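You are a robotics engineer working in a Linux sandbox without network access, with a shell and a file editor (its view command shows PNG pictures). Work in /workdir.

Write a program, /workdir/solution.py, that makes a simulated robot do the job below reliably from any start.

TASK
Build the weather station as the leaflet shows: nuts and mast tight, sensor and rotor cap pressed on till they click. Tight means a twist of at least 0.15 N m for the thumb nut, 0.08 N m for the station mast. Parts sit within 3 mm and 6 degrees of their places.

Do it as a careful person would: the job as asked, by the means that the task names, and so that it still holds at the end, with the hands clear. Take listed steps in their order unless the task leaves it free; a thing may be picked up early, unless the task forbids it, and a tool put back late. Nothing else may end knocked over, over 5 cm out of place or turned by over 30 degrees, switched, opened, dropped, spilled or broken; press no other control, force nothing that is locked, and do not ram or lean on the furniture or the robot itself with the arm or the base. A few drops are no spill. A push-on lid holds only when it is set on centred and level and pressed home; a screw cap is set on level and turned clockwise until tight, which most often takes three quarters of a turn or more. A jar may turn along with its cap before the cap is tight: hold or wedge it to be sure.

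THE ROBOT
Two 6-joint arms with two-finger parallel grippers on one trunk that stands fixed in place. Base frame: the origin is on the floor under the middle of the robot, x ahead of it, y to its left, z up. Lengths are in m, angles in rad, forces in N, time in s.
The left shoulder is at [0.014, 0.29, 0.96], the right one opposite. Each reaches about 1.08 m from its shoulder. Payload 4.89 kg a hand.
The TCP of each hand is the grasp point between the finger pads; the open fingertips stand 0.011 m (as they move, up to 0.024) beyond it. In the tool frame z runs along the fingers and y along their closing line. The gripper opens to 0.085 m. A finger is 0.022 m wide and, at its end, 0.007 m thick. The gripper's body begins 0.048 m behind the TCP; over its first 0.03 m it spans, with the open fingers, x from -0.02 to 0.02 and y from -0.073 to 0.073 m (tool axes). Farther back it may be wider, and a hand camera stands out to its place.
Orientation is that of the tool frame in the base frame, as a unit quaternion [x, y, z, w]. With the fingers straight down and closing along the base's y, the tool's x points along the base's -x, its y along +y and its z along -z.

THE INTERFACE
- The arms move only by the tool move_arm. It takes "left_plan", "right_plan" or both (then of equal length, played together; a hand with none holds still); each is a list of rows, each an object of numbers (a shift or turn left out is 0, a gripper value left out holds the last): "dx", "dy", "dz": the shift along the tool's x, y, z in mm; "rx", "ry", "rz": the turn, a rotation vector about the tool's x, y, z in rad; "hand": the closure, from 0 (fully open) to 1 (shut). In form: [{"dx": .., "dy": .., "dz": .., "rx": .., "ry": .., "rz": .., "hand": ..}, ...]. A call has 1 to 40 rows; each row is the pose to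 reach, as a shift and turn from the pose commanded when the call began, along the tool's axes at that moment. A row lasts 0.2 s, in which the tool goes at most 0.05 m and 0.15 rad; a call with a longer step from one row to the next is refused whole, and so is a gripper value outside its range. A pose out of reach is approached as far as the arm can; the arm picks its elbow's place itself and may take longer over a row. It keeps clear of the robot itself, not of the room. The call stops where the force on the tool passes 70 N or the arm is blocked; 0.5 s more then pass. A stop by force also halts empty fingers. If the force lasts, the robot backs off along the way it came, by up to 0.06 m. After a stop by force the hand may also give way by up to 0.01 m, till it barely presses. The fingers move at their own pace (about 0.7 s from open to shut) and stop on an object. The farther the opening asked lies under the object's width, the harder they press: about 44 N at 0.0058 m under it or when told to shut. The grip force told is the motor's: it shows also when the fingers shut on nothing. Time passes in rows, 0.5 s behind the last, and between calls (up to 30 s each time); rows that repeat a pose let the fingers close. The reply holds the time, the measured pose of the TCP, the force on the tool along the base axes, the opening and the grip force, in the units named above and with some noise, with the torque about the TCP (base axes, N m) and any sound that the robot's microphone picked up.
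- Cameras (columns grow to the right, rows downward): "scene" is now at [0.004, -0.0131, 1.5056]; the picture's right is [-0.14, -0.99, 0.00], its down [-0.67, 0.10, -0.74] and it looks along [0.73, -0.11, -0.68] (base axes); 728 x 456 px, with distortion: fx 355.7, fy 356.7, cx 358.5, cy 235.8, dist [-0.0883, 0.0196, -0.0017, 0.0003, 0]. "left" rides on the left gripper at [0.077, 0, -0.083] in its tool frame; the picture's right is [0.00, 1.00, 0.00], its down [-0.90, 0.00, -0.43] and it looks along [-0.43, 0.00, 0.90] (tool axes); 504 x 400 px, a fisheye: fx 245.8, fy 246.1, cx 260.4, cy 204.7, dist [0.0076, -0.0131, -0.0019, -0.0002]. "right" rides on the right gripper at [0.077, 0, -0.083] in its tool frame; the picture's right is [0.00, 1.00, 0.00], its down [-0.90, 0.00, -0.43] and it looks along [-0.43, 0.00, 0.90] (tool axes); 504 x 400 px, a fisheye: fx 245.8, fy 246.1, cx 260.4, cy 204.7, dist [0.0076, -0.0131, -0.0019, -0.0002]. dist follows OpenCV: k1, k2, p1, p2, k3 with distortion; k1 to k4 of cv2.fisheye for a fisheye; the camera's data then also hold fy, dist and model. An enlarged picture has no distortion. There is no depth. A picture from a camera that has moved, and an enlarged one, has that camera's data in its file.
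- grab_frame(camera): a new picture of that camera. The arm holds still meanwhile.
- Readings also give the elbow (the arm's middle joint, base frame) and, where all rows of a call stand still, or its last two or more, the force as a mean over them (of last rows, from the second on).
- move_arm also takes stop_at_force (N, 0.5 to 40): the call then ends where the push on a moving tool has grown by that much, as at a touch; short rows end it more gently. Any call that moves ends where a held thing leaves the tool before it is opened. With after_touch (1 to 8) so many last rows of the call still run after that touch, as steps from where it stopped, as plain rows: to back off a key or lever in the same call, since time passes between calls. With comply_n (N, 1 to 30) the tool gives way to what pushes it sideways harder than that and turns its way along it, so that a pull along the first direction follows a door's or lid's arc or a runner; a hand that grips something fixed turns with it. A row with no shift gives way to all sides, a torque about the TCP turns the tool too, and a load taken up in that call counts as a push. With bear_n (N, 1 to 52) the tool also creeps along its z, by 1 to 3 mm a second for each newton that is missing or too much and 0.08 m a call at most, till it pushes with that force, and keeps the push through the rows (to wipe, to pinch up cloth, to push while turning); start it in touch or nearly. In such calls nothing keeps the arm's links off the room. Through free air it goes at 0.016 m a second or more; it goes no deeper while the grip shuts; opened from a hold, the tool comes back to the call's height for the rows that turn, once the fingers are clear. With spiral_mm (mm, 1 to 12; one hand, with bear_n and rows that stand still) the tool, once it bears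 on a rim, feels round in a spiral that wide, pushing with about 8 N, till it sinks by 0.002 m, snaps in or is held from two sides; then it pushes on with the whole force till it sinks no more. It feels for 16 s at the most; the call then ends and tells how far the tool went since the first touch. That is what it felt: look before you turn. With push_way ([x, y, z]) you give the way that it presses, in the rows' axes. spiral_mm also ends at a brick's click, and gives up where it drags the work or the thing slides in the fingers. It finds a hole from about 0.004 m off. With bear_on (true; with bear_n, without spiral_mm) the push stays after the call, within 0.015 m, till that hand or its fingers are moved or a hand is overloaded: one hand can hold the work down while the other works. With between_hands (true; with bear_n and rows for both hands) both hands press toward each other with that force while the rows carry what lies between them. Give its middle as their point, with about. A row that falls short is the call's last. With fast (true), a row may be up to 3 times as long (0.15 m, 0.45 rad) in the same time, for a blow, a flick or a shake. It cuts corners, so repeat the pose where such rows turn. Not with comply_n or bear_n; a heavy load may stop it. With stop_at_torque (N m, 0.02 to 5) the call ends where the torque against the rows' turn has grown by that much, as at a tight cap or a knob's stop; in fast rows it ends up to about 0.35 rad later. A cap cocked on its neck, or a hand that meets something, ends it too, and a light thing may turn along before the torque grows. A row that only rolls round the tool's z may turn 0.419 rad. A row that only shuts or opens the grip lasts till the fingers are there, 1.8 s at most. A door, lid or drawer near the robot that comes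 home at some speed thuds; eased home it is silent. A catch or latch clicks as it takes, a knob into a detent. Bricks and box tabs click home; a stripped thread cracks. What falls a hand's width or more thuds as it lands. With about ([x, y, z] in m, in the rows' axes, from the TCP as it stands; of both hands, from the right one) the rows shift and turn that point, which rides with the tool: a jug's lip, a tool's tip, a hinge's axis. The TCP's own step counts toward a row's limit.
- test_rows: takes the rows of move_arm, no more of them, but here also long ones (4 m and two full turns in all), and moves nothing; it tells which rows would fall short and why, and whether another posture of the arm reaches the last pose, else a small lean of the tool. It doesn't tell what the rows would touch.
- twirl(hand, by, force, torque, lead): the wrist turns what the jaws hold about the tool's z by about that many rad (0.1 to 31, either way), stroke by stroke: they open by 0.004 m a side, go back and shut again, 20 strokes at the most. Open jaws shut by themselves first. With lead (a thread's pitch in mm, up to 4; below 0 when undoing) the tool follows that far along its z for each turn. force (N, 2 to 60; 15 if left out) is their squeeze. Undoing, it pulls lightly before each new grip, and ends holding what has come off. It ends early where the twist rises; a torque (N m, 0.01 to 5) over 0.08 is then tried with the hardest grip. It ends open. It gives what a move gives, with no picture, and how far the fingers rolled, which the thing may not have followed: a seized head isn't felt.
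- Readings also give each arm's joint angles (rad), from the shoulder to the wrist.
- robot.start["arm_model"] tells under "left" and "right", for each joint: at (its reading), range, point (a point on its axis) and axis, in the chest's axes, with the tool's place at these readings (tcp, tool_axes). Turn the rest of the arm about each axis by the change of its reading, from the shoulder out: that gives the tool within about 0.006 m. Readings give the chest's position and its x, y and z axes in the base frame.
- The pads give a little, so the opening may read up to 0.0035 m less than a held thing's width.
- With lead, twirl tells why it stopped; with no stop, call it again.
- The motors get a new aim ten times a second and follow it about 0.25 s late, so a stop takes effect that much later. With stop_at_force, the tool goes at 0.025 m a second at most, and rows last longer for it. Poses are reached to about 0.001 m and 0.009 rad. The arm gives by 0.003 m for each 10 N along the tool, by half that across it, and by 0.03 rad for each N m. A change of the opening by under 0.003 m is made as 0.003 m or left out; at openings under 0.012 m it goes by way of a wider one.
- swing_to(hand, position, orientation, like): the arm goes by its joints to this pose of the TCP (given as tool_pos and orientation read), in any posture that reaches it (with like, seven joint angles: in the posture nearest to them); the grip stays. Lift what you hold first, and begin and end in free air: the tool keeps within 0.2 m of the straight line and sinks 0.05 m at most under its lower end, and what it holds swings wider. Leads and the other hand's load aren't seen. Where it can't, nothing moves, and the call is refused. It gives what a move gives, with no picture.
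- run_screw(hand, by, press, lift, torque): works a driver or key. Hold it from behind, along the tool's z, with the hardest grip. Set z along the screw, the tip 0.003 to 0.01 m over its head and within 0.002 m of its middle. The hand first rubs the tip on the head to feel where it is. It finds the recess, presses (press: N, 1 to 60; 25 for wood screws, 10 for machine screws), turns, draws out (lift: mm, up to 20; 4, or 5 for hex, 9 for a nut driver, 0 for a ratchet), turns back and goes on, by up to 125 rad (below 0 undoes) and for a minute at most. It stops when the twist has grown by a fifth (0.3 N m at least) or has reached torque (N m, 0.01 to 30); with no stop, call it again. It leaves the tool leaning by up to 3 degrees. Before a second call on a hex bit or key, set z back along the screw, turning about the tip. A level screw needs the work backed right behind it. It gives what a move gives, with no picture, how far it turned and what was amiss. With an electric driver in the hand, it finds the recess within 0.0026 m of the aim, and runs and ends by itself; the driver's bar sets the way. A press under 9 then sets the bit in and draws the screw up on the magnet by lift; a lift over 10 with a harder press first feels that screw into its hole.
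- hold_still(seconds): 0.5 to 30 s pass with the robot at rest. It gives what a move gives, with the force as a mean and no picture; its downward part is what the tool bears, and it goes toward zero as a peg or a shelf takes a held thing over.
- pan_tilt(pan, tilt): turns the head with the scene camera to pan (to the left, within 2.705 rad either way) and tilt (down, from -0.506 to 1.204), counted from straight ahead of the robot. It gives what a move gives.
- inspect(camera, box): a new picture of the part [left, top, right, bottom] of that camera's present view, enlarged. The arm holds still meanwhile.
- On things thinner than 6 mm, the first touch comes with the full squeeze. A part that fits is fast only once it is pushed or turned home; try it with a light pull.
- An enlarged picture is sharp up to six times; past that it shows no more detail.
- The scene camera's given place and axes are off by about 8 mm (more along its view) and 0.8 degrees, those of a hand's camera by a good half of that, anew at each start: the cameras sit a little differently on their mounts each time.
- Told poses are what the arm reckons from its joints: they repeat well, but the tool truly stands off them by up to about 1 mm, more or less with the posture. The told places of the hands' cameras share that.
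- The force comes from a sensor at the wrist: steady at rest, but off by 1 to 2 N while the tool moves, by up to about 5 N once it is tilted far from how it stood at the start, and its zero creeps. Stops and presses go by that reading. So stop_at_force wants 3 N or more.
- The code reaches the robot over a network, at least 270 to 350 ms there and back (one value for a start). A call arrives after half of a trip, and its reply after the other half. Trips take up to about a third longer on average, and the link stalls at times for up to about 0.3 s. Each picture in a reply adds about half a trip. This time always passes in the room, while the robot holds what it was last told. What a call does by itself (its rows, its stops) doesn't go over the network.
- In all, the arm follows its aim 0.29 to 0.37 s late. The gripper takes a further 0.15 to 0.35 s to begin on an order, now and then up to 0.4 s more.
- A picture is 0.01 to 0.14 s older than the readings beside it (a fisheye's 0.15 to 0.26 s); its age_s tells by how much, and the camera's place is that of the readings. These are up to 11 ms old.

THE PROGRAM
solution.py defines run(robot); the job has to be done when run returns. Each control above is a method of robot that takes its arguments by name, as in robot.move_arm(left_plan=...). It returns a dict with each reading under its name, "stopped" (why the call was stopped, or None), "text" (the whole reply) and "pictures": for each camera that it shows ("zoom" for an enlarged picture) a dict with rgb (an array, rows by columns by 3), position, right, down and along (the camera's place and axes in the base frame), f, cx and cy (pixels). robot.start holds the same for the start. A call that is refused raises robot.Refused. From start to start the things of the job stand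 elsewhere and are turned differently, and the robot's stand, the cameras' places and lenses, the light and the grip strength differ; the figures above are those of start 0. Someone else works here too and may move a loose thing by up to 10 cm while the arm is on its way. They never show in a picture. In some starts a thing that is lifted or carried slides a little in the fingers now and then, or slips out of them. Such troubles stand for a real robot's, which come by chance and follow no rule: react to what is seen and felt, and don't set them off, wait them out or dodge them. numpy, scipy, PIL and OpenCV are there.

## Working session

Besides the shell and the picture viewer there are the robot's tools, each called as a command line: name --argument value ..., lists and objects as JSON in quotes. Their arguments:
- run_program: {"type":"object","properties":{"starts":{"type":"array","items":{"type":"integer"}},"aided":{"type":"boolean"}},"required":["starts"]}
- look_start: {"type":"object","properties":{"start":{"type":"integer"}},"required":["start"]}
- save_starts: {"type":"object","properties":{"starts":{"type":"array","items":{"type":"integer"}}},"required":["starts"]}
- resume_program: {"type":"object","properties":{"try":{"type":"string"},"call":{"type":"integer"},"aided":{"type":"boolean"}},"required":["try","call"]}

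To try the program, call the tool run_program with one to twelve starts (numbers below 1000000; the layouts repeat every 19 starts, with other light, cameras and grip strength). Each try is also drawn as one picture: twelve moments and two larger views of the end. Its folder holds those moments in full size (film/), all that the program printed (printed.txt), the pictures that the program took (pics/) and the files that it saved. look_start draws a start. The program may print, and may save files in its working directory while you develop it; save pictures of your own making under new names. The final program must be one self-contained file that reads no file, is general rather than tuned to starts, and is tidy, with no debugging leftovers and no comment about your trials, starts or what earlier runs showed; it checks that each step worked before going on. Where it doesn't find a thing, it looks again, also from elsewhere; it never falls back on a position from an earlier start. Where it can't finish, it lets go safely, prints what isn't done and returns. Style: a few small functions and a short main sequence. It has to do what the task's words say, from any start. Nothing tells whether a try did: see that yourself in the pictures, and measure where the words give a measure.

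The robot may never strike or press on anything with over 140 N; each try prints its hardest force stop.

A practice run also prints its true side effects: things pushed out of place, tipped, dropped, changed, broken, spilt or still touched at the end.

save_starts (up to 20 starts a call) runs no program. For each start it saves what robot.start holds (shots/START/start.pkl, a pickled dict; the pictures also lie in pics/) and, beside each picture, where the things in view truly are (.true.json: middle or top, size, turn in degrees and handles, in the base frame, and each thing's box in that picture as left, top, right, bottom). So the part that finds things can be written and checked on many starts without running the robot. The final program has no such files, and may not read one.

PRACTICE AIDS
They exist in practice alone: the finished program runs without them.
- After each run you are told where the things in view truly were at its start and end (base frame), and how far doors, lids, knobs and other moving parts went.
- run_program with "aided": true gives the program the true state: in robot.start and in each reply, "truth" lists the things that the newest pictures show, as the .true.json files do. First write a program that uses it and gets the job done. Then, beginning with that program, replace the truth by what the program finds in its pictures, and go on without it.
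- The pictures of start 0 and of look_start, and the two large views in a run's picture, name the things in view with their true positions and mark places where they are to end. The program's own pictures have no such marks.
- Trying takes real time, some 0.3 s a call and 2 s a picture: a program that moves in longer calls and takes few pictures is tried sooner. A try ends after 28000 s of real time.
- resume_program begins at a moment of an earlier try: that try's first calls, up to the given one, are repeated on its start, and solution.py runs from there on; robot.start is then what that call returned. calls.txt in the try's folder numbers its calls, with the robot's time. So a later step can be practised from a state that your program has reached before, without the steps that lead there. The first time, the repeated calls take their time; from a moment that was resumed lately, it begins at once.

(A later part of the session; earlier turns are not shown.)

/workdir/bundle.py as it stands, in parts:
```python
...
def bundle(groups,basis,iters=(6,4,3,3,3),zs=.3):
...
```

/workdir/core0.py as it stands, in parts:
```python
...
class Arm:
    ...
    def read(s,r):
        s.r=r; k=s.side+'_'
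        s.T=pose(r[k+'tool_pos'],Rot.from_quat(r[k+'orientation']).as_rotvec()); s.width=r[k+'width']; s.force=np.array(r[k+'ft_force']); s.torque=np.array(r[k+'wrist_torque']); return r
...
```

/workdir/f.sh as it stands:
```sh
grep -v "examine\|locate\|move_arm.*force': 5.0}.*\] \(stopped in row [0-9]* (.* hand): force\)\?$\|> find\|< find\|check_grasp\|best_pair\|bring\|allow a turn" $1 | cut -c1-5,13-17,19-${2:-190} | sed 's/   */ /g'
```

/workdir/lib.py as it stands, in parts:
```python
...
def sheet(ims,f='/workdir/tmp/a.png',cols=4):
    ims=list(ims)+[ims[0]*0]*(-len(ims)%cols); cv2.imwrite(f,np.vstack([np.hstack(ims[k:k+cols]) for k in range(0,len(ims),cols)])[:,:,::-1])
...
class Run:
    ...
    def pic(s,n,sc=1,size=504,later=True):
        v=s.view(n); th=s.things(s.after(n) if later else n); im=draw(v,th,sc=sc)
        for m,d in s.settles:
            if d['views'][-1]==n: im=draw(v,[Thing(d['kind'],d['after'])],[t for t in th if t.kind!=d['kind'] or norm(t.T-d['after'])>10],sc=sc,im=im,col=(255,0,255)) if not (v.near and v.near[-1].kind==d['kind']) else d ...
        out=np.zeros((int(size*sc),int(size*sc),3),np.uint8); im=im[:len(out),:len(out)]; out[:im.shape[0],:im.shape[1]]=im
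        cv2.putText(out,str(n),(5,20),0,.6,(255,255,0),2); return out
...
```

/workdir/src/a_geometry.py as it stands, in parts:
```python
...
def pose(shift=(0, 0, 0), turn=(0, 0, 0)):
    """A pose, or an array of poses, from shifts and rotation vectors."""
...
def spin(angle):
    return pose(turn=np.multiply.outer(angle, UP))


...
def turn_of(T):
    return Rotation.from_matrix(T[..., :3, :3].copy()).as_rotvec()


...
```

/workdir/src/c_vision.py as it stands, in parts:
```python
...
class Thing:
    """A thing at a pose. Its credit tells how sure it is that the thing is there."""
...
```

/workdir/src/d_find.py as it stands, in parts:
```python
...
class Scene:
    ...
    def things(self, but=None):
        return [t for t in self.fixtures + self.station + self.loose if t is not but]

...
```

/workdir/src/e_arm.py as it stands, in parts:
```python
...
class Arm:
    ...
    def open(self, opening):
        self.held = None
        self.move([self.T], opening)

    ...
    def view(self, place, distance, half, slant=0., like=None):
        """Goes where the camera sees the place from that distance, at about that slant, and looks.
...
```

View /workdir/runs/021_start99/film.png

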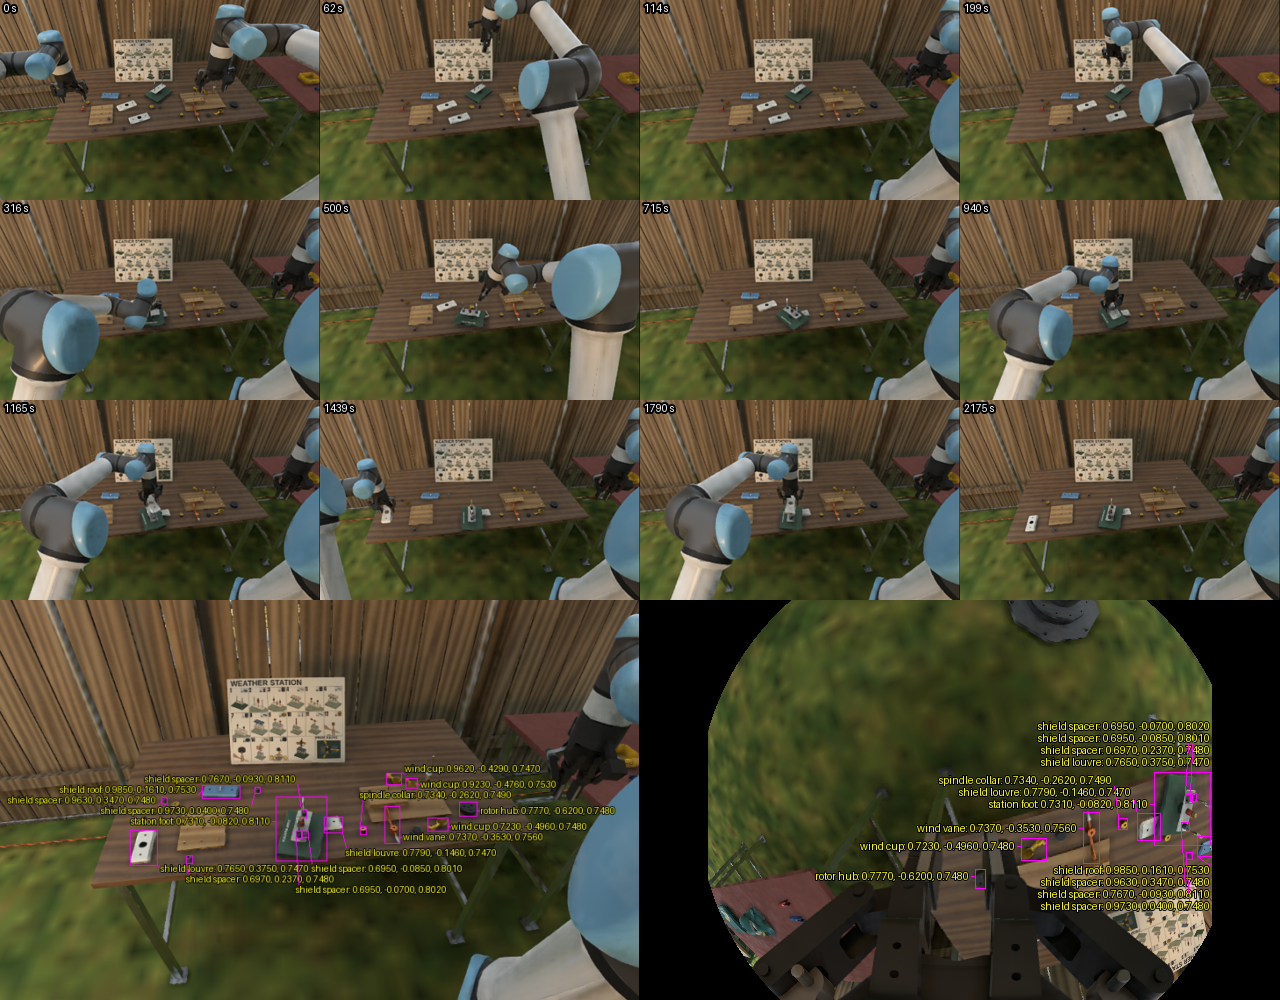

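```bash
cd /workdir && cat runs/021_start100/printed.txt; grep -n "mount cup#19\|mount cap\|END" runs/021_start100/log.txt | head; ./f.sh runs/021_start100/log.txt 200 | awk '/mount cup#/{f=1} f' | grep -v "discover\|forget\|plan_handover\|> take\|look_over" | head -120
```

```text
Trying again: the spacer slipped out.
Trying again: the vane slipped out.
Trying again: the vane slipped out.
Trying again: the vane slipped out.
Trying again: the cup does not go on.
The weather station is built.
calls 763 t 2409 cpu 108
872: 763 2408.9 108.4 END foot(745.8,-44.3,0.0 up1.00 c1.28) sensor(745.3,-44.5,50.0 up1.00) spacer(745.6,-6.1,50.2 up1.00) spacer(745.6,-82.0,49.9 up1.00) louvre(746.6,-44.2,55.0 up1.00) spacer(746.4,-6.1,69.2 up1.00) spacer(746.0,-82.2,68.9 up1.00) louvre(746.2,-44.4,74.0 up1.00) spacer(745.9,-6.1,88.2 up1.00) spacer(746.1,-83.1,87.9 up1.00) roof(745.0,-44.2,93.0 up1.00) nut(746.2,-6.3,107.2 up1.00) nut(746.9,-82.6,106.9 up1.00) mast(744.7,-44.1,107.0 up1.00) vane(745.0,-43.8,158.5 up1.00) collar(744.8,-43.6,176.0 up1.00) hub(745.5,-43.6,194.7 up1.00) cup(756.9,-35.3,210.3 up1.00) cup(732.4,-37.3,210.3 up1.00) cup(746.9,-57.2,210.2 up1.00) cap(745.2,-44.0,220.7 up1.00)
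 605 93.1> mount cup#17
 607 93.7 settle hub(744.3,-43.9,194.2 up1.00) (v607) moved [-0.0, -0.0, 0.1] turn [-0.0, -0.0, -0.0] share 0.93
 611 94.6 settle cup(971.9,-271.3,6.5 up0.21 c1.07) (v609 v611) moved [-0.4, 0.2, 0.5] turn [6.6, 11.8, -4.1] share 0.75
 613 95.3 settle cup(971.9,-271.3,6.8 up0.21 c1.25) (v609 v611 v613) moved [-0.0, -0.0, 0.1] turn [-0.0, 0.0, 0.1] share 0.74
 615 95.3 = touch right [943.9,-314.2,33.6 lean0.23] -> 0.73
 617 95.3 > hand_over right left [719.4,-272.1,75.5 lean2.36] [3.5,0.0,-714.1 lean0.00] 11.00
 619 95.5 settle cup(719.2,-271.5,75.3 up0.73) (v619) moved [0.3, 0.1, 0.3] turn [2.1, 2.9, -1.0] share 0.82
 622 95.7 settle cup(719.4,-271.3,74.9 up0.73) (v622) moved [-0.1, 0.7, -0.4] turn [-0.1, 0.2, -1.7] share 0.68
 624 95.7 = touch left [708.9,-257.4,94.4 lean0.76] -> 0.72
 629 95.9 settle cup(719.4,-272.2,74.8 up0.73) (v629) moved [0.0, -1.1, -0.5] turn [1.2, -0.9, 0.4] share 0.71
 631 96.2 settle cup(744.9,-57.4,234.4 up1.00) (v631) moved [-0.1, -0.2, 0.8] turn [0.4, -0.1, 0.1] share 0.70
 631 96.2 settle hub(744.4,-44.6,194.8 up1.00) (v631) moved [0.1, -0.7, 0.7] turn [-0.0, -0.0, 0.0] share 0.93
 631 96.2 > lower left cup#17 [744.4,-60.4,236.1 lean0.02]
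 633 96.3 = touch left [744.5,-60.8,233.1 lean0.02] -> 4.32
 633 96.3 < lower -> True
 636 96.4 settle cup(745.2,-58.8,209.6 up1.00) (v636) moved [0.1, -0.5, -0.1] turn [0.1, 0.1, -1.5] share 0.70
 636 96.4 = is_seated cup#17 (v636) 0.25 -> True
 636 96.4> mount cup#18
 638 97.0 settle hub(744.4,-44.3,194.8 up1.00) (v638) moved [0.0, 0.0, 0.5] turn [-0.0, 0.0, -0.0] share 0.90
 643 97.8 settle cup(776.4,-536.5,14.3 up0.20 c1.01) (v641 v643) moved [-0.0, 1.0, 0.8] turn [14.4, 0.9, -0.4] share 0.78
 645 98.4 settle cup(776.4,-536.5,14.2 up0.20 c1.28) (v641 v643 v645) moved [-0.0, 0.1, -0.1] turn [0.0, -0.0, -0.1] share 0.73
 647 98.4 = touch right [725.5,-538.0,41.6 lean0.22] -> 0.38
 649 98.4 > hand_over right left [719.1,241.5,75.5 lean2.36] [3.5,0.0,-714.1 lean0.00] 11.00
 652 98.7 settle cup(719.4,241.0,75.1 up0.73) (v652) moved [0.1, 0.0, 0.3] turn [3.5, -1.0, -1.5] share 0.77
 654 98.9 settle cup(720.1,241.1,76.1 up0.74) (v654) moved [0.6, 0.3, 0.5] turn [0.3, -2.2, -0.7] share 0.77
 656 98.9 = touch left [725.2,257.4,95.9 lean0.73] -> 0.91
 662 99.1 settle cup(719.7,240.9,75.9 up0.74) (v662) moved [-0.3, -0.1, -0.1] turn [-0.1, 0.4, -0.2] share 0.77
 665 99.5 settle cup(755.9,-36.6,235.6 up1.00) (v665) moved [0.3, 0.5, -0.2] turn [0.0, 0.4, 0.2] share 0.73
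 665 99.5 settle hub(744.5,-44.2,194.9 up1.00) (v665) moved [0.1, 0.0, 0.6] turn [-0.0, -0.0, 0.2] share 0.95
 665 99.6 > lower left cup#18 [757.8,-36.5,236.3 lean0.00]
 667 99.6 = touch left [758.4,-36.2,233.3 lean0.00] -> 4.83
 667 99.6 < lower -> True
 670 99.7 settle cup(757.0,-36.7,210.0 up1.00) (v670) moved [1.0, 0.3, 0.0] turn [-0.1, 0.0, -1.4] share 0.68
 670 99.7 = is_seated cup#18 (v670) 0.25 -> True
 670 99.7> mount cup#19
 672 100.2 settle hub(745.2,-43.9,194.8 up1.00) (v672) moved [0.0, 0.0, 0.3] turn [-0.0, -0.0, -0.0] share 0.74
 677 101.1 settle cup(955.1,-500.8,6.6 up-0.02 c0.95) (v675 v677) moved [0.4, -0.4, 0.2] turn [-1.4, -7.6, 4.2] share 0.83
 679 101.8 settle cup(955.2,-501.0,7.0 up-0.02 c1.33) (v675 v677 v679) moved [0.0, -0.2, 0.4] turn [-0.0, -0.0, 0.0] share 0.78
 681 101.8 = touch right [995.3,-519.7,35.9 lean0.18] -> 0.79
 683 101.8 > hand_over right left [766.7,-246.6,80.6 lean2.36] [3.5,0.0,-714.1 lean0.00] 11.00
 686 102.1 settle cup(766.5,-246.8,80.7 up0.72) (v686) moved [-0.1, -0.2, -0.2] turn [1.0, 1.0, 0.3] share 0.71
 689 102.3 settle cup(766.5,-246.5,80.5 up0.73) (v689) moved [-0.1, 0.8, -0.1] turn [1.0, 0.5, -2.1] share 0.71
 691 102.3 = touch left [755.2,-232.3,99.4 lean0.76] -> 0.73
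 696 102.5 settle cup(766.4,-247.2,81.4 up0.73) (v696) moved [-0.0, -0.9, 0.2] turn [1.3, -1.9, 0.8] share 0.62
 698 102.9 settle cup(744.6,-56.4,233.6 up1.00) (v698) moved [-0.3, 0.2, -2.0] turn [2.4, 0.3, 0.9] share 0.69
 698 103.0 settle hub(744.6,-44.4,195.2 up1.00) (v698) moved [-0.6, -0.4, 0.7] turn [0.0, 0.0, -0.5] share 0.68
 698 103.0 > lower left cup#19 [744.4,-59.7,237.4 lean0.04]
 700 103.0 = touch left [744.4,-58.6,234.4 lean0.04] -> 24.75
 701 103.1 [move_arm left {'bear_n': 9, 'spiral_mm': 3.5}] z=257.0 w=12.2 F=[-3.0, -1.5, 9.9] the left tool went since the first touch: [0.0013, 0.0009, -0.0022]
 702 103.1 = touch left [746.8,-59.5,234.4 lean0.04] -> 22.52
 703 103.2 [move_arm left {'bear_n': 9, 'spiral_mm': 3.5}] z=255.9 w=12.2 F=[-2.1, -2.5, 8.5] the left tool went since the first touch: [0.0015, -0.0022, -0.0012]
 704 103.2 = touch left [748.3,-61.4,234.4 lean0.05] -> 21.82
 704 103.2 < lower -> False
 707 103.5 settle cup(744.7,-58.8,237.6 up1.00) (v707) moved [0.0, -1.0, 2.7] turn [-1.2, 0.1, 0.2] share 0.58
 707 103.6 settle hub(744.9,-43.9,195.2 up1.00) (v707) moved [0.3, 0.5, 0.7] turn [-0.0, 0.0, 0.3] share 0.79
 707 103.6 > lower left cup#19 [744.8,-58.5,235.0 lean0.03]
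 709 103.6 = touch left [744.1,-59.8,232.0 lean0.03] -> 23.80
 710 103.7 [move_arm left {'bear_n': 9, 'spiral_mm': 3.5}] z=255.3 w=12.2 F=[0.9, -3.1, 7.4] the left tool went since the first touch: [-0.0008, -0.0024, -0.0005]
 711 103.7 = touch left [744.2,-62.0,232.0 lean0.03] -> 23.19
 712 103.7 [move_arm left {'bear_n': 9, 'spiral_mm': 3.5}] z=254.5 w=12.2 F=[2.0, -0.8, 7.2] the left tool went since the first touch: [-0.001, -0.0008, -0.0009]
 713 103.7 = touch left [742.5,-62.5,232.0 lean0.03] -> 23.01
 713 103.7 < lower -> False
 716 104.0 settle cup(744.8,-57.5,235.7 up1.00) (v716) moved [0.0, -0.4, 1.0] turn [0.0, 0.0, -0.1] share 0.61
 716 104.1 settle hub(744.5,-43.8,195.0 up1.00) (v716) moved [-0.4, 0.1, 0.6] turn [-0.0, -0.0, -0.1] share 0.79
 716 104.1 > lower left cup#19 [744.3,-58.0,234.1 lean0.03]
 718 104.1 = touch left [744.2,-58.0,231.1 lean0.04] -> 23.24
 719 104.2 [move_arm left {'bear_n': 9, 'spiral_mm': 3.5}] z=252.5 w=12.2 F=[-1.9, -4.7, 9.5] the left tool went since the first touch: [-0.0006, -0.0036, -0.0021]
 720 104.2 = touch left [743.6,-61.6,231.1 lean0.04] -> 21.46
 721 104.3 [move_arm left {'bear_n': 9, 'spiral_mm': 3.5}] z=251.8 w=12.2 F=[-1.4, 0.4, 8.1] the left tool went since the first touch: [0.002, -0.0008, -0.0005]
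 722 104.3 = touch left [746.3,-61.4,231.1 lean0.03] -> 20.54
 722 104.3 < lower -> False
 723 104.3! mount Mishap('the cup does not go on')
 723 104.3> put_aside left
 725 104.4 = touch left [740.0,269.8,0.1 lean0.01] -> 33.50
 733 104.9> mount cup#19
 735 105.5 settle hub(744.6,-43.5,195.1 up1.00) (v735) moved [0.0, -0.0, 0.4] turn [0.0, 0.0, 0.0] share 0.75
 737 105.8 settle cup(746.0,-57.2,211.0 up1.00) (v735 v737) moved [1.1, -0.2, 0.8] turn [0.1, 0.1, 2.3] share 0.69
 737 105.8 = is_seated cup#19 (v735 v737) 0.50 -> True
 737 105.8> mount cap#20
 739 106.3 settle hub(744.8,-43.6,194.7 up1.00) (v739) moved [0.0, -0.0, 0.1] turn [0.0, -0.0, -0.0] share 0.90
 744 107.0 settle cap(928.9,-576.0,0.5 up1.00 c1.10) (v742 v744) moved [-0.1, -0.1, 0.3] turn [-0.0, 0.0, 0.3] share 0.68
 746 107.7 settle cap(929.1,-576.0,0.9 up1.00 c1.18) (v742 v744 v746) moved [0.2, -0.1, 0.3] turn [0.0, -0.0, -0.1] share 0.67
 748 107.7 = touch right [929.1,-576.0,27.1 lean0.00] -> 0.39
 752 108.0 settle cap(743.8,-42.9,240.4 up1.00) (v752) moved [0.5, 0.8, -0.4] turn [-0.1, -0.1, 0.1] share 0.80
 752 108.1 settle hub(745.5,-43.6,194.6 up1.00) (v752) moved [0.8, 0.0, -0.1] turn [-0.0, 0.0, -0.0] share 0.87
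 752 108.1 > lower right cap#20 [745.1,-44.2,247.3 lean0.01]
 754 108.1 = touch right [745.3,-44.8,245.8 lean0.01] -> 2.11
 754 108.1 < lower -> True
 757 108.3 settle cap(745.2,-44.0,221.2 up1.00) (v757) moved [-0.3, -0.4, -1.0] turn [-0.0, 0.0, -0.0] share 0.68
 757 108.3 = is_seated cap#20 (v757) 0.25 -> True
 757 108.3> press_home cap(745.2,-44.0,222.2 up1.00)
 759 108.3 = touch right [745.2,-44.1,259.4 lean0.00] -> 2.47
 760 108.3 [move_arm right {'bear_n': 15}] z=260.3 w=0.0 F=[0.7, 1.2, 14.8] heard: snap
 763 108.4END foot(745.8,-44.3,0.0 up1.00 c1.28) sensor(745.3,-44.5,50.0 up1.00) spacer(745.6,-6.1,50.2 up1.00) spacer(745.6,-82.0,49.9 up1.00) louvre(746.6,-44.2,55.0 up1.00) spacer(746.4,-6.
```

```bash
cd /workdir && cat > t1.py <<'E'
exec(open('lib.py').read())
R=Run(100)
sheet([R.pic(n,.8) for n in (607,636,638,670,672,698,735,739)],cols=4)
E
python t1.py
```

```text
(no output)
```

View /workdir/tmp/a.png

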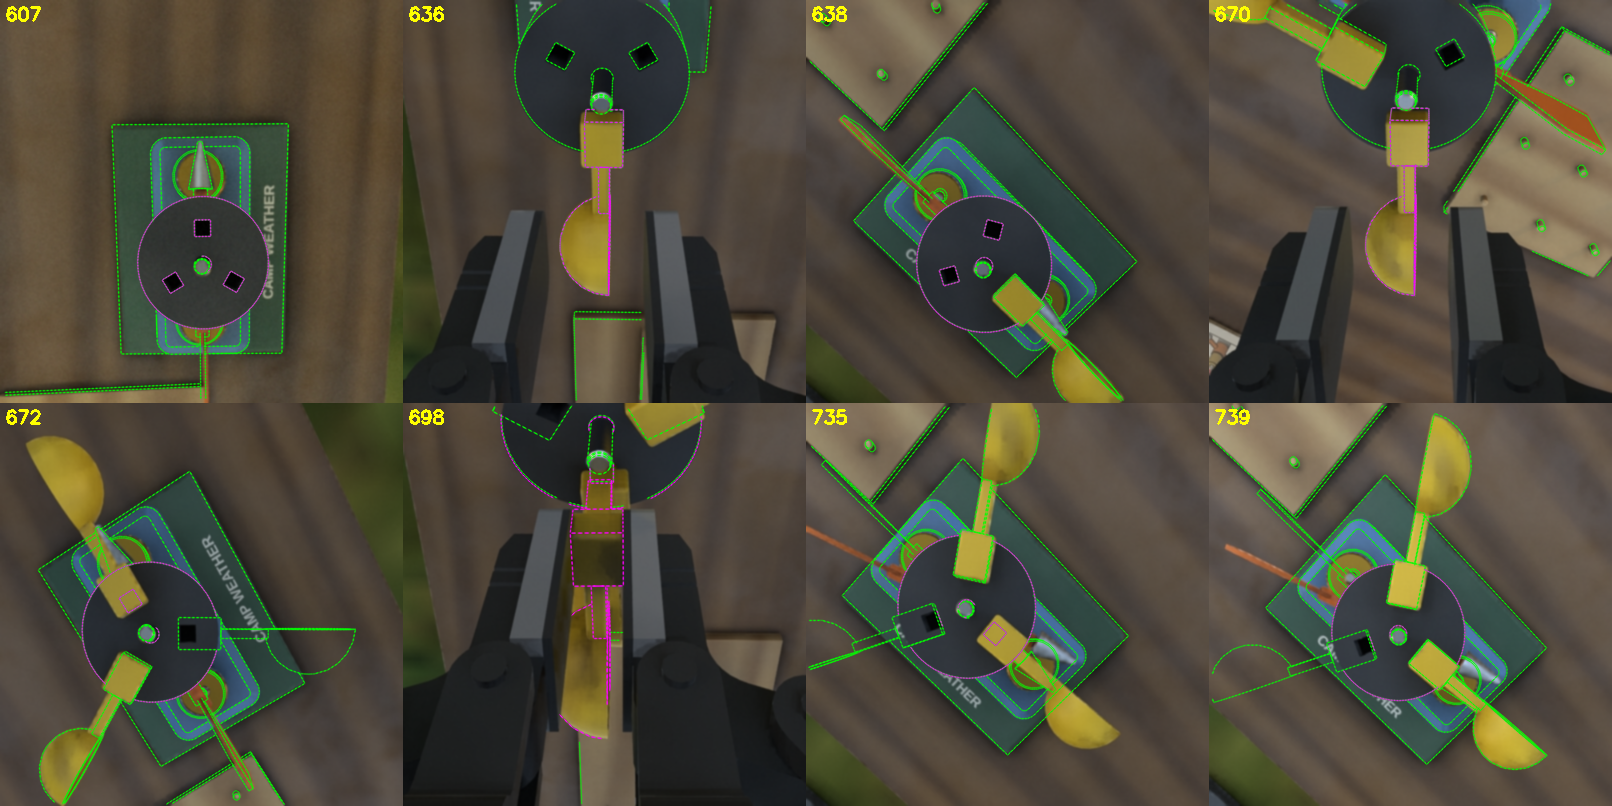

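```bash
cd /workdir && for s in 0 91 102; do echo == $s; ./f.sh runs/021_start$s/log.txt 330 | awk '/mount nut#11/{f=1} /mount vane/{f=0} f' | grep "twirl\|stop_at_torque\|lower ->\|is_seated\|settle nut.*(v[0-9]*) \|settle mast\|Mishap" | sed 's/.hand.: .[a-z]*., .by.: 20, .lead.: 1, .torque.: 0.22//; s/ turn \[.*\] / /' | cut -c1-250; done
```

```text
== 0
 357 54.1 settle nut(689.3,-125.7,135.7 up1.00) (v357) moved [1.1, 0.6, -1.1] share 0.79
 361 54.3 < lower -> True
 364 54.4 settle nut(690.8,-126.8,108.8 up1.00) (v364) moved [2.9, -0.6, -3.6] share 0.83
 364 54.4 = is_seated nut#11 (v364) 0.25 -> True
 367 54.6 [twirl left {}] z=136.7 w=37.2 F=[-0.7, -0.5, 0.4] fingers rolled: 18.675 | strokes: 7
 368 54.7 [twirl left {}] z=134.1 w=37.2 F=[-0.1, -0.4, 0.0] fingers rolled: 15.708 | strokes: 6
 369 54.8 [twirl left {}] z=133.4 w=36.1 F=[0.1, -0.7, -0.5] fingers rolled: 3.997 | strokes: 4 | stopped: the twist at the wrist rose to the torque asked for
 385 56.8 settle nut(818.5,75.1,28.6 up1.00) (v385) moved [4.7, -0.3, -3.5] share 0.86
 397 58.2 settle nut(812.1,75.7,-2.7 up1.00 c1.08) (v397) moved [1.7, 1.0, -2.7] share 0.69
 403 58.5 settle nut(713.0,-56.2,135.3 up1.00) (v403) moved [1.3, -0.8, -1.0] share 0.78
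 407 58.7 < lower -> True
 410 58.8 settle nut(713.5,-52.8,108.4 up1.00) (v410) moved [1.9, 1.4, -4.1] share 0.79
 410 58.8 = is_seated nut#12 (v410) 0.25 -> None
 410 58.8! mount Mishap('the nut is not on its seat')
 418 59.5 = is_seated nut#12 (v416 v418) 0.50 -> True
 421 59.7 [twirl right {}] z=136.3 w=37.2 F=[-0.1, 0.4, -1.0] fingers rolled: 18.5 | strokes: 7
 422 59.7 [twirl right {}] z=133.4 w=36.1 F=[-0.4, 0.7, -0.8] fingers rolled: 15.708 | strokes: 6
 423 59.8 [twirl right {}] z=132.8 w=36.1 F=[-0.2, 0.5, -1.1] fingers rolled: 3.979 | strokes: 4 | stopped: the twist at the wrist rose to the torque asked for
 431 60.5 settle mast(859.8,-529.5,6.2 up1.00) (v429 v431) moved [0.9, 0.7, -1.7] share 0.55
 431 60.9 settle mast(859.8,-529.4,6.1 up1.00 c0.84) (v429 v431) moved [0.0, 0.0, -0.0] share 0.55
 433 61.7 settle mast(859.7,-529.7,6.8 up1.00 c1.05) (v429 v431 v433) moved [-0.1, -0.2, 0.7] share 0.56
 439 62.0 settle mast(699.4,-89.8,130.7 up1.00) (v439) moved [0.6, 0.3, 0.7] share 0.76
 441 62.1 < lower -> True
 444 62.3 settle mast(700.1,-90.2,109.8 up1.00) (v444) moved [0.3, 0.1, -1.3] share 0.65
 444 62.3 = is_seated mast#13 (v444) 0.25 -> True
 447 62.4 [twirl right {}] z=193.5 w=12.9 F=[-0.9, 0.6, -1.0] fingers rolled: 17.977 | strokes: 7
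 448 62.5 [twirl right {}] z=192.3 w=12.9 F=[-0.4, 0.4, -0.9] fingers rolled: 9.425 | strokes: 8
 449 62.6 [twirl right {}] z=191.7 w=12.9 F=[-0.4, 1.1, -0.8] fingers rolled: 15.708 | strokes: 6
 450 62.7 [twirl right {}] z=190.2 w=12.9 F=[-0.4, 1.1, -0.6] fingers rolled: 15.708 | strokes: 6
 451 62.8 [twirl right {}] z=189.9 w=12.9 F=[-0.6, 0.5, -0.5] fingers rolled: 15.708 | strokes: 6
 453 62.8! screw_down Mishap('the mast is not tight: None')
 458 63.1 [twirl right {}] z=189.2 w=12.9 F=[-0.5, 0.5, -0.2] fingers rolled: 8.971 | strokes: 10
 459 63.2 [twirl right {}] z=189.6 w=12.9 F=[-0.4, 0.3, -1.1] fingers rolled: 6.178 | strokes: 9
 460 63.3 [twirl right {}] z=188.9 w=12.9 F=[-0.4, 0.5, -0.3] fingers rolled: 9.495 | strokes: 10
 461 63.4 [twirl right {}] z=188.6 w=12.9 F=[-0.6, 0.3, -0.2] fingers rolled: 6.196 | strokes: 9
 462 63.5 [twirl right {}] z=189.8 w=12.9 F=[-0.6, 0.3, -0.4] fingers rolled: 5.655 | strokes: 9 | stopped: it turns too hard, or the strokes slip, at about 0.14 N m
 468 63.6 [move_arm right {'stop_at_torque': 0.15}] z=151.2 w=20.1 F=[-1.6, 1.4, -1.9] stopped in row 18 (right hand): the torque grew by the amount asked; the commanded pose is now the measured one
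== 91
 329 50.5 settle nut(688.6,-99.9,134.2 up1.00) (v329) moved [1.6, -2.1, -3.7] share 0.86
 333 50.6 < lower -> True
 336 50.7 settle nut(686.4,-98.5,107.7 up1.00) (v336) moved [0.7, -0.8, -4.8] share 0.85
 336 50.7 = is_seated nut#11 (v336) 0.25 -> None
 336 50.7! mount Mishap('the nut is not on its seat')
 345 51.5 = is_seated nut#11 (v343 v345) 0.50 -> True
 348 51.6 [twirl right {}] z=137.9 w=37.4 F=[0.2, 1.3, -0.2] fingers rolled: 18.5 | strokes: 7
 349 51.8 [twirl right {}] z=136.4 w=37.4 F=[0.3, 1.3, 0.2] fingers rolled: 15.708 | strokes: 6
 350 51.8 [twirl right {}] z=136.6 w=37.1 F=[0.1, 0.9, 0.3] fingers rolled: 3.962 | strokes: 4 | stopped: the twist at the wrist rose to the torque asked for
 368 54.0 settle nut(814.7,75.0,31.2 up1.00) (v368) moved [0.0, -0.3, -0.3] share 0.71
 384 55.9 settle nut(689.4,-175.0,132.0 up1.00) (v384) moved [4.0, -1.5, -4.9] share 0.82
 388 56.0 < lower -> True
 391 56.1 settle nut(687.1,-173.2,108.5 up1.00) (v391) moved [1.5, -0.2, -3.9] share 0.74
 391 56.1 = is_seated nut#12 (v391) 0.25 -> True
 394 56.3 [twirl left {}] z=136.8 w=37.1 F=[0.5, 0.0, 0.0] fingers rolled: 18.675 | strokes: 7
 395 56.3 [twirl left {}] z=134.0 w=37.1 F=[0.9, -0.4, 0.3] fingers rolled: 15.708 | strokes: 6
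 396 56.4 [twirl left {}] z=133.3 w=36.4 F=[0.4, -0.4, -0.2] fingers rolled: 3.526 | strokes: 4 | stopped: the twist at the wrist rose to the torque asked for
 406 57.2 settle mast(859.8,-530.4,8.2 up1.00) (v404 v406) moved [0.5, -0.1, 0.3] share 0.62
 406 57.5 settle mast(859.8,-530.3,8.2 up1.00 c0.95) (v404 v406) moved [0.0, 0.0, -0.0] share 0.63
 408 58.3 settle mast(859.9,-530.2,7.9 up1.00 c1.13) (v404 v406 v408) moved [0.1, 0.1, -0.2] share 0.63
 414 58.6 settle mast(687.2,-134.8,133.3 up1.00) (v414) moved [0.1, -0.6, 0.3] share 0.76
 416 58.7 < lower -> True
 419 58.8 settle mast(685.7,-134.2,109.5 up1.00) (v419) moved [0.3, 0.0, -1.6] share 0.68
 419 58.8 = is_seated mast#13 (v419) 0.25 -> True
 422 59.0 [twirl right {}] z=195.0 w=13.0 F=[0.6, 1.0, 0.3] fingers rolled: 18.151 | strokes: 7
 423 59.1 [twirl right {}] z=193.9 w=13.0 F=[0.2, 1.2, 0.1] fingers rolled: 7.138 | strokes: 8 | stopped: it turns too hard, or the strokes slip, at about 0.07 N m
 429 59.2 [move_arm right {'stop_at_torque': 0.15}] z=156.0 w=20.2 F=[-1.1, 2.9, 1.5] stopped in row 19 (right hand): the torque grew by the amount asked; the commanded pose is now the measured one
== 102
 377 63.0 settle nut(685.6,-112.4,132.6 up1.00) (v377) moved [3.3, 0.4, -4.4] share 0.80
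 381 63.1 < lower -> True
 384 63.2 settle nut(684.3,-113.1,108.5 up1.00) (v384) moved [3.4, -0.2, -3.9] share 0.78
 384 63.2 = is_seated nut#11 (v384) 0.25 -> None
 384 63.2! mount Mishap('the nut is not on its seat')
 392 64.0 = is_seated nut#11 (v390 v392) 0.50 -> True
 395 64.1 [twirl right {}] z=136.7 w=38.1 F=[0.5, -0.2, 0.2] fingers rolled: 18.151 | strokes: 7
 396 64.2 [twirl right {}] z=135.3 w=38.1 F=[0.1, -1.0, 0.0] fingers rolled: 15.708 | strokes: 6
 397 64.3 [twirl right {}] z=134.8 w=37.6 F=[0.6, 0.0, -0.8] fingers rolled: 4.398 | strokes: 4 | stopped: the twist at the wrist rose to the torque asked for
 414 66.3 settle nut(688.7,-36.7,136.0 up1.00) (v414) moved [1.0, 0.3, -1.6] share 0.79
 418 66.4 < lower -> True
 421 66.5 settle nut(688.3,-38.0,108.1 up1.00) (v421) moved [2.0, 0.2, -4.3] share 0.83
 421 66.5 = is_seated nut#12 (v421) 0.25 -> None
 421 66.5! mount Mishap('the nut is not on its seat')
 430 67.4 = is_seated nut#12 (v428 v430) 0.50 -> True
 433 67.5 [twirl right {}] z=136.9 w=37.1 F=[0.9, 0.4, 0.0] fingers rolled: 18.85 | strokes: 7
 434 67.6 [twirl right {}] z=133.8 w=37.1 F=[0.5, 0.1, -0.1] fingers rolled: 15.708 | strokes: 6
 435 67.7 [twirl right {}] z=133.5 w=36.5 F=[0.8, -0.8, 0.1] fingers rolled: 3.508 | strokes: 4 | stopped: the twist at the wrist rose to the torque asked for
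 443 68.4 settle mast(843.1,-599.4,7.5 up1.00) (v441 v443) moved [0.1, -0.1, -0.5] share 0.58
 443 68.7 settle mast(843.1,-599.5,7.4 up1.00 c0.93) (v441 v443) moved [0.0, -0.0, -0.1] share 0.58
 445 69.5 settle mast(843.1,-599.4,7.4 up1.00 c1.08) (v441 v443 v445) moved [0.0, 0.1, -0.0] share 0.59
 451 69.8 settle mast(682.7,-76.1,130.9 up1.00) (v451) moved [0.3, -0.2, 0.3] share 0.74
 453 69.9 < lower -> True
 456 70.1 settle mast(685.2,-75.9,109.2 up1.00) (v456) moved [0.3, 0.2, -1.8] share 0.65
 456 70.1 = is_seated mast#13 (v456) 0.25 -> True
 459 70.2 [twirl right {}] z=195.3 w=12.8 F=[0.2, 0.5, 0.4] fingers rolled: 17.977 | strokes: 7
 460 70.3 [twirl right {}] z=194.9 w=12.8 F=[0.7, -0.4, 0.3] fingers rolled: 6.859 | strokes: 7 | stopped: it turns too hard, or the strokes slip, at about 0.08 N m
 466 70.4 [move_arm right {'stop_at_torque': 0.15}] z=157.6 w=20.0 F=[1.6, 0.6, 0.4] stopped in row 5 (right hand): the torque grew by the amount asked; the commanded pose is now the measured one
```

```bash
cd /workdir && cat > t1.py <<'E'
exec(open('lib.py').read())
R=Run(102); Q=Run(91)
ns=[n for n,d in R.settles if d['kind']=='nut']; print(ns, [n for n,d in Q.settles if d['kind']=='nut'])
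sheet([R.pic(n,.8) for n in (371,373,377,384,392)]+[Q.pic(n,.8) for n in (329,345,368)],cols=4)
E
python t1.py
```

```text
[86, 88, 94, 368, 371, 377, 384, 392, 406, 408, 414, 421, 430] [321, 323, 329, 336, 345, 360, 362, 368, 376, 378, 384, 391]Traceback (most recent call last):
  File "/workdir/t1.py", line 4, in <module>
    sheet([R.pic(n,.8) for n in (371,373,377,384,392)]+[Q.pic(n,.8) for n in (329,345,368)],cols=4)
           ~~~~~^^^^^^
  File "<string>", line 40, in pic
  File "<string>", line 35, in view
KeyError: 'zoom'
```

```bash
cd /workdir && sed -i 's/(371,373,377,384,392)/(368,371,377,384,392)/' t1.py && python t1.py
```

```text
[86, 88, 94, 368, 371, 377, 384, 392, 406, 408, 414, 421, 430] [321, 323, 329, 336, 345, 360, 362, 368, 376, 378, 384, 391]
```

View /workdir/tmp/a.png

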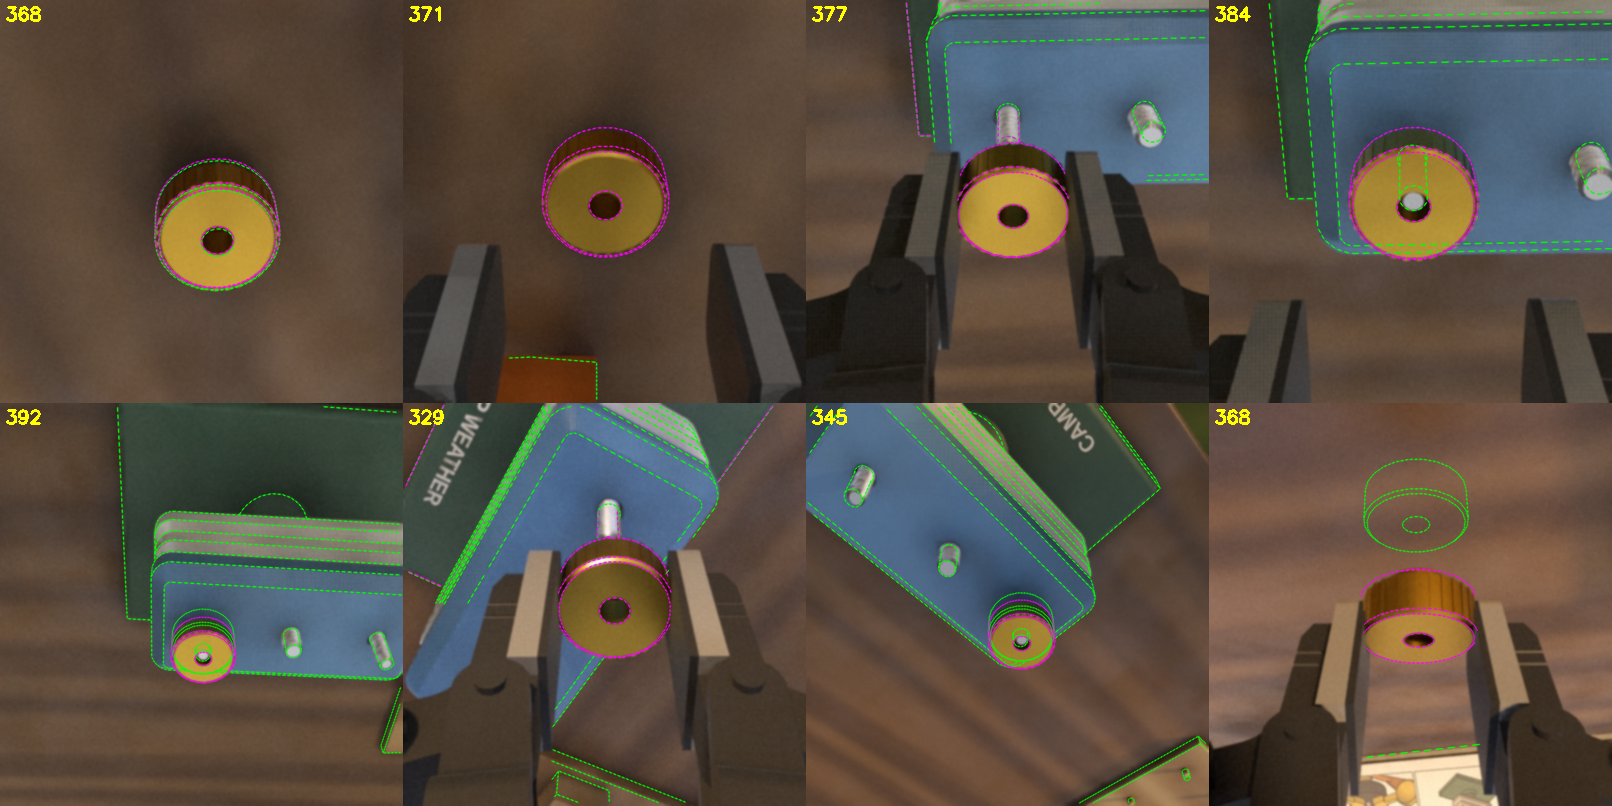

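```bash
cd /workdir && cat bundle.py; grep -h -A3 '"thumb nut' -r runs/*/*.json shots/*/pics/*.true.json 2>/dev/null | head -20; grep -ho "thumb nut[^;]*" runs/021*/*.txt | head -5; ls runs/021_start91
```

```text
exec(open('/workdir/lib.py').read())
def bundle(groups,basis,iters=(6,4,3,3,3),zs=.3):
    "groups: (thing, views, others); basis(kind,P)-> dict name: displacement. Cameras are shared objects."
    cams=list({id(v.camera):v.camera for g in groups for v in g[1]}.values())
    names=sorted({n for g in groups for n in basis(g[0].kind,g[0].shape.points)}); x=np.zeros(len(names))
    for reach in iters:
        N=len(names)+6*len(cams)+6*len(groups); H=np.zeros((N,N)); g=np.zeros(N); rs=[]
        H[range(len(names)),range(len(names))]=1; g[:len(names)]=-x
        for c in range(len(cams)): i=len(names)+6*c; H[i:i+6,i:i+6]=np.diag(MOUNT_SPREAD**-2.)
        for k,(t,views,others) in enumerate(groups):
            i=len(names)+6*len(cams)+6*k; H[i:i+6,i:i+6]=np.diag(np.array([3,3,zs,1e-4,1e-4,.05])**-2); g[i+2]=-(t.T[2,3]-t.z0)/zs**2
            for v in views:
                P,S=v.edges(t,others)
                if not len(P): continue
                B=basis(t.kind,P); P=P+sum(x[names.index(n)]*d for n,d in B.items())
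                miss,w,X,pull=edge_terms(v,t,t,(P,S),reach); J=np.zeros((len(P),N)); rs+=list(abs(miss[w>0])/v.scale(t.middle))
                for n,d in B.items(): J[:,names.index(n)]=((d@t.T[:3,:3].T)*pull).sum(1)
                c=len(names)+6*[id(c) for c in cams].index(id(v.camera)); J[:,c:c+6]=-twist_rows(v.C,X,pull); J[:,i:i+6]=twist_rows(pose(t.middle),X,pull)
                H+=J.T@(w[:,None]*J); g+=J.T@(w*miss)
        s=np.linalg.solve(H,g); x+=s[:len(names)]
        for c,cam in enumerate(cams): i=len(names)+6*c; cam.error=cam.error@pose(s[i:i+3],s[i+3:i+6])
        for k,(t,_,_) in enumerate(groups): i=len(names)+6*len(cams)+6*k; t.T=twisted(pose(t.middle),s[i:i+6])@t.T
        print('reach',reach,'med mm',np.median(rs).round(3))
    sd=np.sqrt(np.diag(np.linalg.inv(H)))
    print(' '.join(f'{n}:{v:.2f}±{e:.2f}' for n,v,e in zip(names,x,sd)))
    return cams
def basis(kind,P):
    x,y,z=P.T; o=0*x; V=lambda m,a=o,b=o,c=o:np.c_[a,b,c]*m[:,None]; near=lambda a,b,e=.06:abs(a-b)<e
    if kind=='foot':
        base=(z<14.1)&((abs(x)>79.9)|(abs(y)>59.9)); deck=(z>46.9)&(z<50.1)&((abs(x)>53.9)|(abs(y)>21.1)); r=np.c_[abs(x)-ROD_X,y]; rods=(norm(r,axis=1)<3)&(z>49.9); pin=(np.hypot(x,y)<3)
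        return dict(bx=V(base,np.sign(x)*(abs(x)>79.9)),by=V(base,b=np.sign(y)*(abs(y)>59.9)),bz=V(base,c=z/14),dx=V(deck,np.sign(x)*(abs(x)>53.9)),dy=V(deck,b=np.sign(y)*(abs(y)>21.1)),
            dtop=V(deck,c=(z-47)/3),dbot=V(deck,c=(50-z)/3),rx=V(rods,np.sign(x)),rr=V(rods,np.sign(x)*r[:,0]/2.8,y/2.8),rtop=V(rods,c=(z-50)/75),pr=V(pin,x/2.7,y/2.7),ptop=V(pin,c=(z-50)/8))
    if kind in('louvre','roof'):
        h=np.c_[abs(x)-ROD_X,y]; holes=norm(h,axis=1)<3.5; mid=np.hypot(x,y)<12; top=(z>13.9)&~holes&~mid; sk=(z<8.6)
        return dict(Lx=V(sk,np.sign(x)*(abs(x)>51)),Ly=V(sk,b=np.sign(y)*(abs(y)>18)),Lz=V(sk,c=z/8.5),Tx=V(top,np.sign(x)*(abs(x)>51)),Ty=V(top,b=np.sign(y)*(abs(y)>18)),Hx=V(holes,np.sign(x)),Hr=V(holes,np.sign(x)*h[:,0]/3.2,y/3.2),Cr=V(mid&(z<14.1)&(kind=='louvre'),x/11.5,y/11.5))
    return {}
if __name__=='__main__':
    groups=[]
    for s in (76,80,91):
        R=Run(s); ns=sorted(R.looks); log=open(R.dir+'/log.txt').read().split('\n')
        cal=[int(l.split()[0]) for l in log if '> calibrate' in l]
        for c in cal:
            vs=[n for n in ns if n>c][:6]; th=R.things(R.after(vs[-1])); views=[R.view(n) for n in vs]
            t=min([t for t in th if t.kind in('foot','louvre','roof')],key=lambda t:sum(norm(v.project(t.middle)-v.size/2) for v in views))
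            t.z0=740; groups.append((t,views,th)); print(s,t.kind,t.T[:3,3].round(1),vs)
        k=0
        for n,d in R.settles:
            if d['kind'] in('foot','louvre') and len(d['views'])>1 and d['share']>.6 and d['after'][2,3]<743 and k<9:
                t=Thing(d['kind'],d['after']); t.z0=740; k+=1
                groups.append((t,[R.view(m) for m in d['views']],[o for o in R.things(d['views'][-1]) if norm(o.T-t.T)>9 and not(o.kind==t.kind=='foot')]))
        print({a:(c.error[:3,3].round(1),turn_of(c.error).round(4)) for a,c in R.cams.items()})
    for g in groups: g[0].T=g[0].T.copy(); g[0].T[2,3]=740
    cams=bundle(groups,basis,(10,8,6,4,3,3,3),zs=.5)
    for c in cams: print(c.error[:3,3].round(1),turn_of(c.error).round(4))
    print([(g[0].kind[0],round(g[0].T[2,3]-740,1)) for g in groups])
calls.txt
film
film.png
log.txt
pics
printed.txt
rec.pkl
snap.pkl
solution.py
```

```bash
cd /workdir && cat > t2.py <<'E'
import sys
exec(open('bundle.py').read().split("if __name__")[0])
MOUNT_SPREAD=MOUNT_SPREAD*1e-3
def basis(kind,P):
    x,y,z=P.T; o=0*x; V=lambda m,a=o,b=o,c=o:np.c_[a,b,c]*m[:,None]; r=np.hypot(x,y)+1e-9; Rr=lambda m:V(m,x/r,y/r); Z=lambda m,c=1+o:V(m,c=c)
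    d={}
    if kind=='nut': d=dict(R=Rr(r>11),top=Z(z>3.9,(z-4)/10),bot=Z(z>3.9,(14-z)/10),hole=Rr(r<4),ch=Rr((r>11)&(z>13.9)))
    if kind=='cap': d=dict(R=V(r>4,x/12.8,y/12.8),mid=Z(r>0,np.where(z<9,z/9,(18-z)/9)),top=Z(z>9,(z-9)/9))
    if kind=='collar': d=dict(R=Rr(r>6),top=Z(r>0,z/18),hole=Rr(r<4),bot=Z(r>0,1-z/18))
    if kind=='spacer': d=dict(R=Rr(r>6),top=Z(r>0,z/16),hole=Rr(r<4),bot=Z(r>0,1-z/16))
    if kind=='hub': d=dict(R=Rr(r>20),top=Z(r>0,z/15.7),hole=Rr(r<4),sock=Rr((r>5)&(r<20)),bot=Z(r>0,1-z/15.7))
    if kind=='mast': d=dict(R=Rr(r>6),top=Z(r>6,z/51),r=Rr(r<4),tip=Z(r<4,(z-51.5)/70))
    return {kind+'_'+k:v for k,v in d.items()}
G=collections.defaultdict(list)
for s in (0,91,97,99,100,102):
    R=Run(s); last={}
    for n,d in R.settles:
        if d['kind'] in('nut','cap','collar','spacer','hub','mast') and len(d['views'])>2 and d['share']>.5 and d['after'][2,2]>.99 and d['after'][2,3]<752:
            t=Thing(d['kind'],d['after'].copy()); z=t.T[2,3]-740; t.z0=740 if z<4 else 748
            if len(G[t.kind])>11: continue
            th=[o for o in R.things(d['views'][-1]) if norm(o.middle-t.middle)>5]
            t.z=z; t.T=pose(np.r_[t.T[:2,3],t.z0])@spin(turn_of(t.T)[2])
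            G[t.kind].append((t,[R.view(m) for m in d['views']],th))
    del R
for k,g in G.items():
    print(k,[round(t.z,1) for t,_,_ in g])
    bundle(g,basis,(8,6,4,3,3,3),zs=.2)
E
python t2.py | grep -v "reach [864]"
```

```text
spacer [np.float64(0.3), np.float64(0.7), np.float64(-0.2), np.float64(-0.1), np.float64(0.9), np.float64(0.6), np.float64(-0.3), np.float64(-0.5), np.float64(-0.1), np.float64(0.3), np.float64(1.5), np.float64(0.4)]
reach 3 med mm 0.127
reach 3 med mm 0.125
reach 3 med mm 0.124
spacer_R:0.03±0.01 spacer_bot:0.18±0.08 spacer_hole:0.03±0.01 spacer_top:0.25±0.06
nut [np.float64(-1.7), np.float64(-0.2), np.float64(-0.8), np.float64(-0.1), np.float64(-0.2), np.float64(-0.5), np.float64(-0.6), np.float64(-0.1), np.float64(-0.0), np.float64(-0.2), np.float64(-0.2), np.float64(-1.1)]
reach 3 med mm 0.209
reach 3 med mm 0.207
reach 3 med mm 0.202
nut_R:-0.40±0.01 nut_bot:0.70±0.09 nut_ch:0.44±0.01 nut_hole:-0.19±0.02 nut_top:-0.23±0.07
mast [np.float64(6.8), np.float64(7.9), np.float64(8.4), np.float64(7.4), np.float64(7.4)]
reach 3 med mm 0.347
reach 3 med mm 0.341
reach 3 med mm 0.341
mast_R:-0.32±0.03 mast_r:0.09±0.03 mast_tip:-0.42±0.13 mast_top:-0.32±0.15
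collar [np.float64(-0.2), np.float64(0.8), np.float64(0.4), np.float64(-0.3), np.float64(-0.6)]
reach 3 med mm 0.154
reach 3 med mm 0.152
reach 3 med mm 0.153
collar_R:-0.05±0.01 collar_bot:0.15±0.14 collar_hole:0.00±0.03 collar_top:0.04±0.10
hub [np.float64(-0.1), np.float64(0.4), np.float64(0.7), np.float64(0.7), np.float64(0.4)]
reach 3 med mm 0.133
reach 3 med mm 0.131
reach 3 med mm 0.13
hub_R:-0.14±0.02 hub_bot:0.44±0.13 hub_hole:0.00±0.04 hub_sock:-0.09±0.03 hub_top:0.65±0.10
cap [np.float64(-0.1), np.float64(0.7), np.float64(-0.2), np.float64(0.9), np.float64(-0.2)]
reach 3 med mm 0.158
reach 3 med mm 0.158
reach 3 med mm 0.158
cap_R:0.06±0.02 cap_mid:0.01±0.17 cap_top:-1.72±0.27
```

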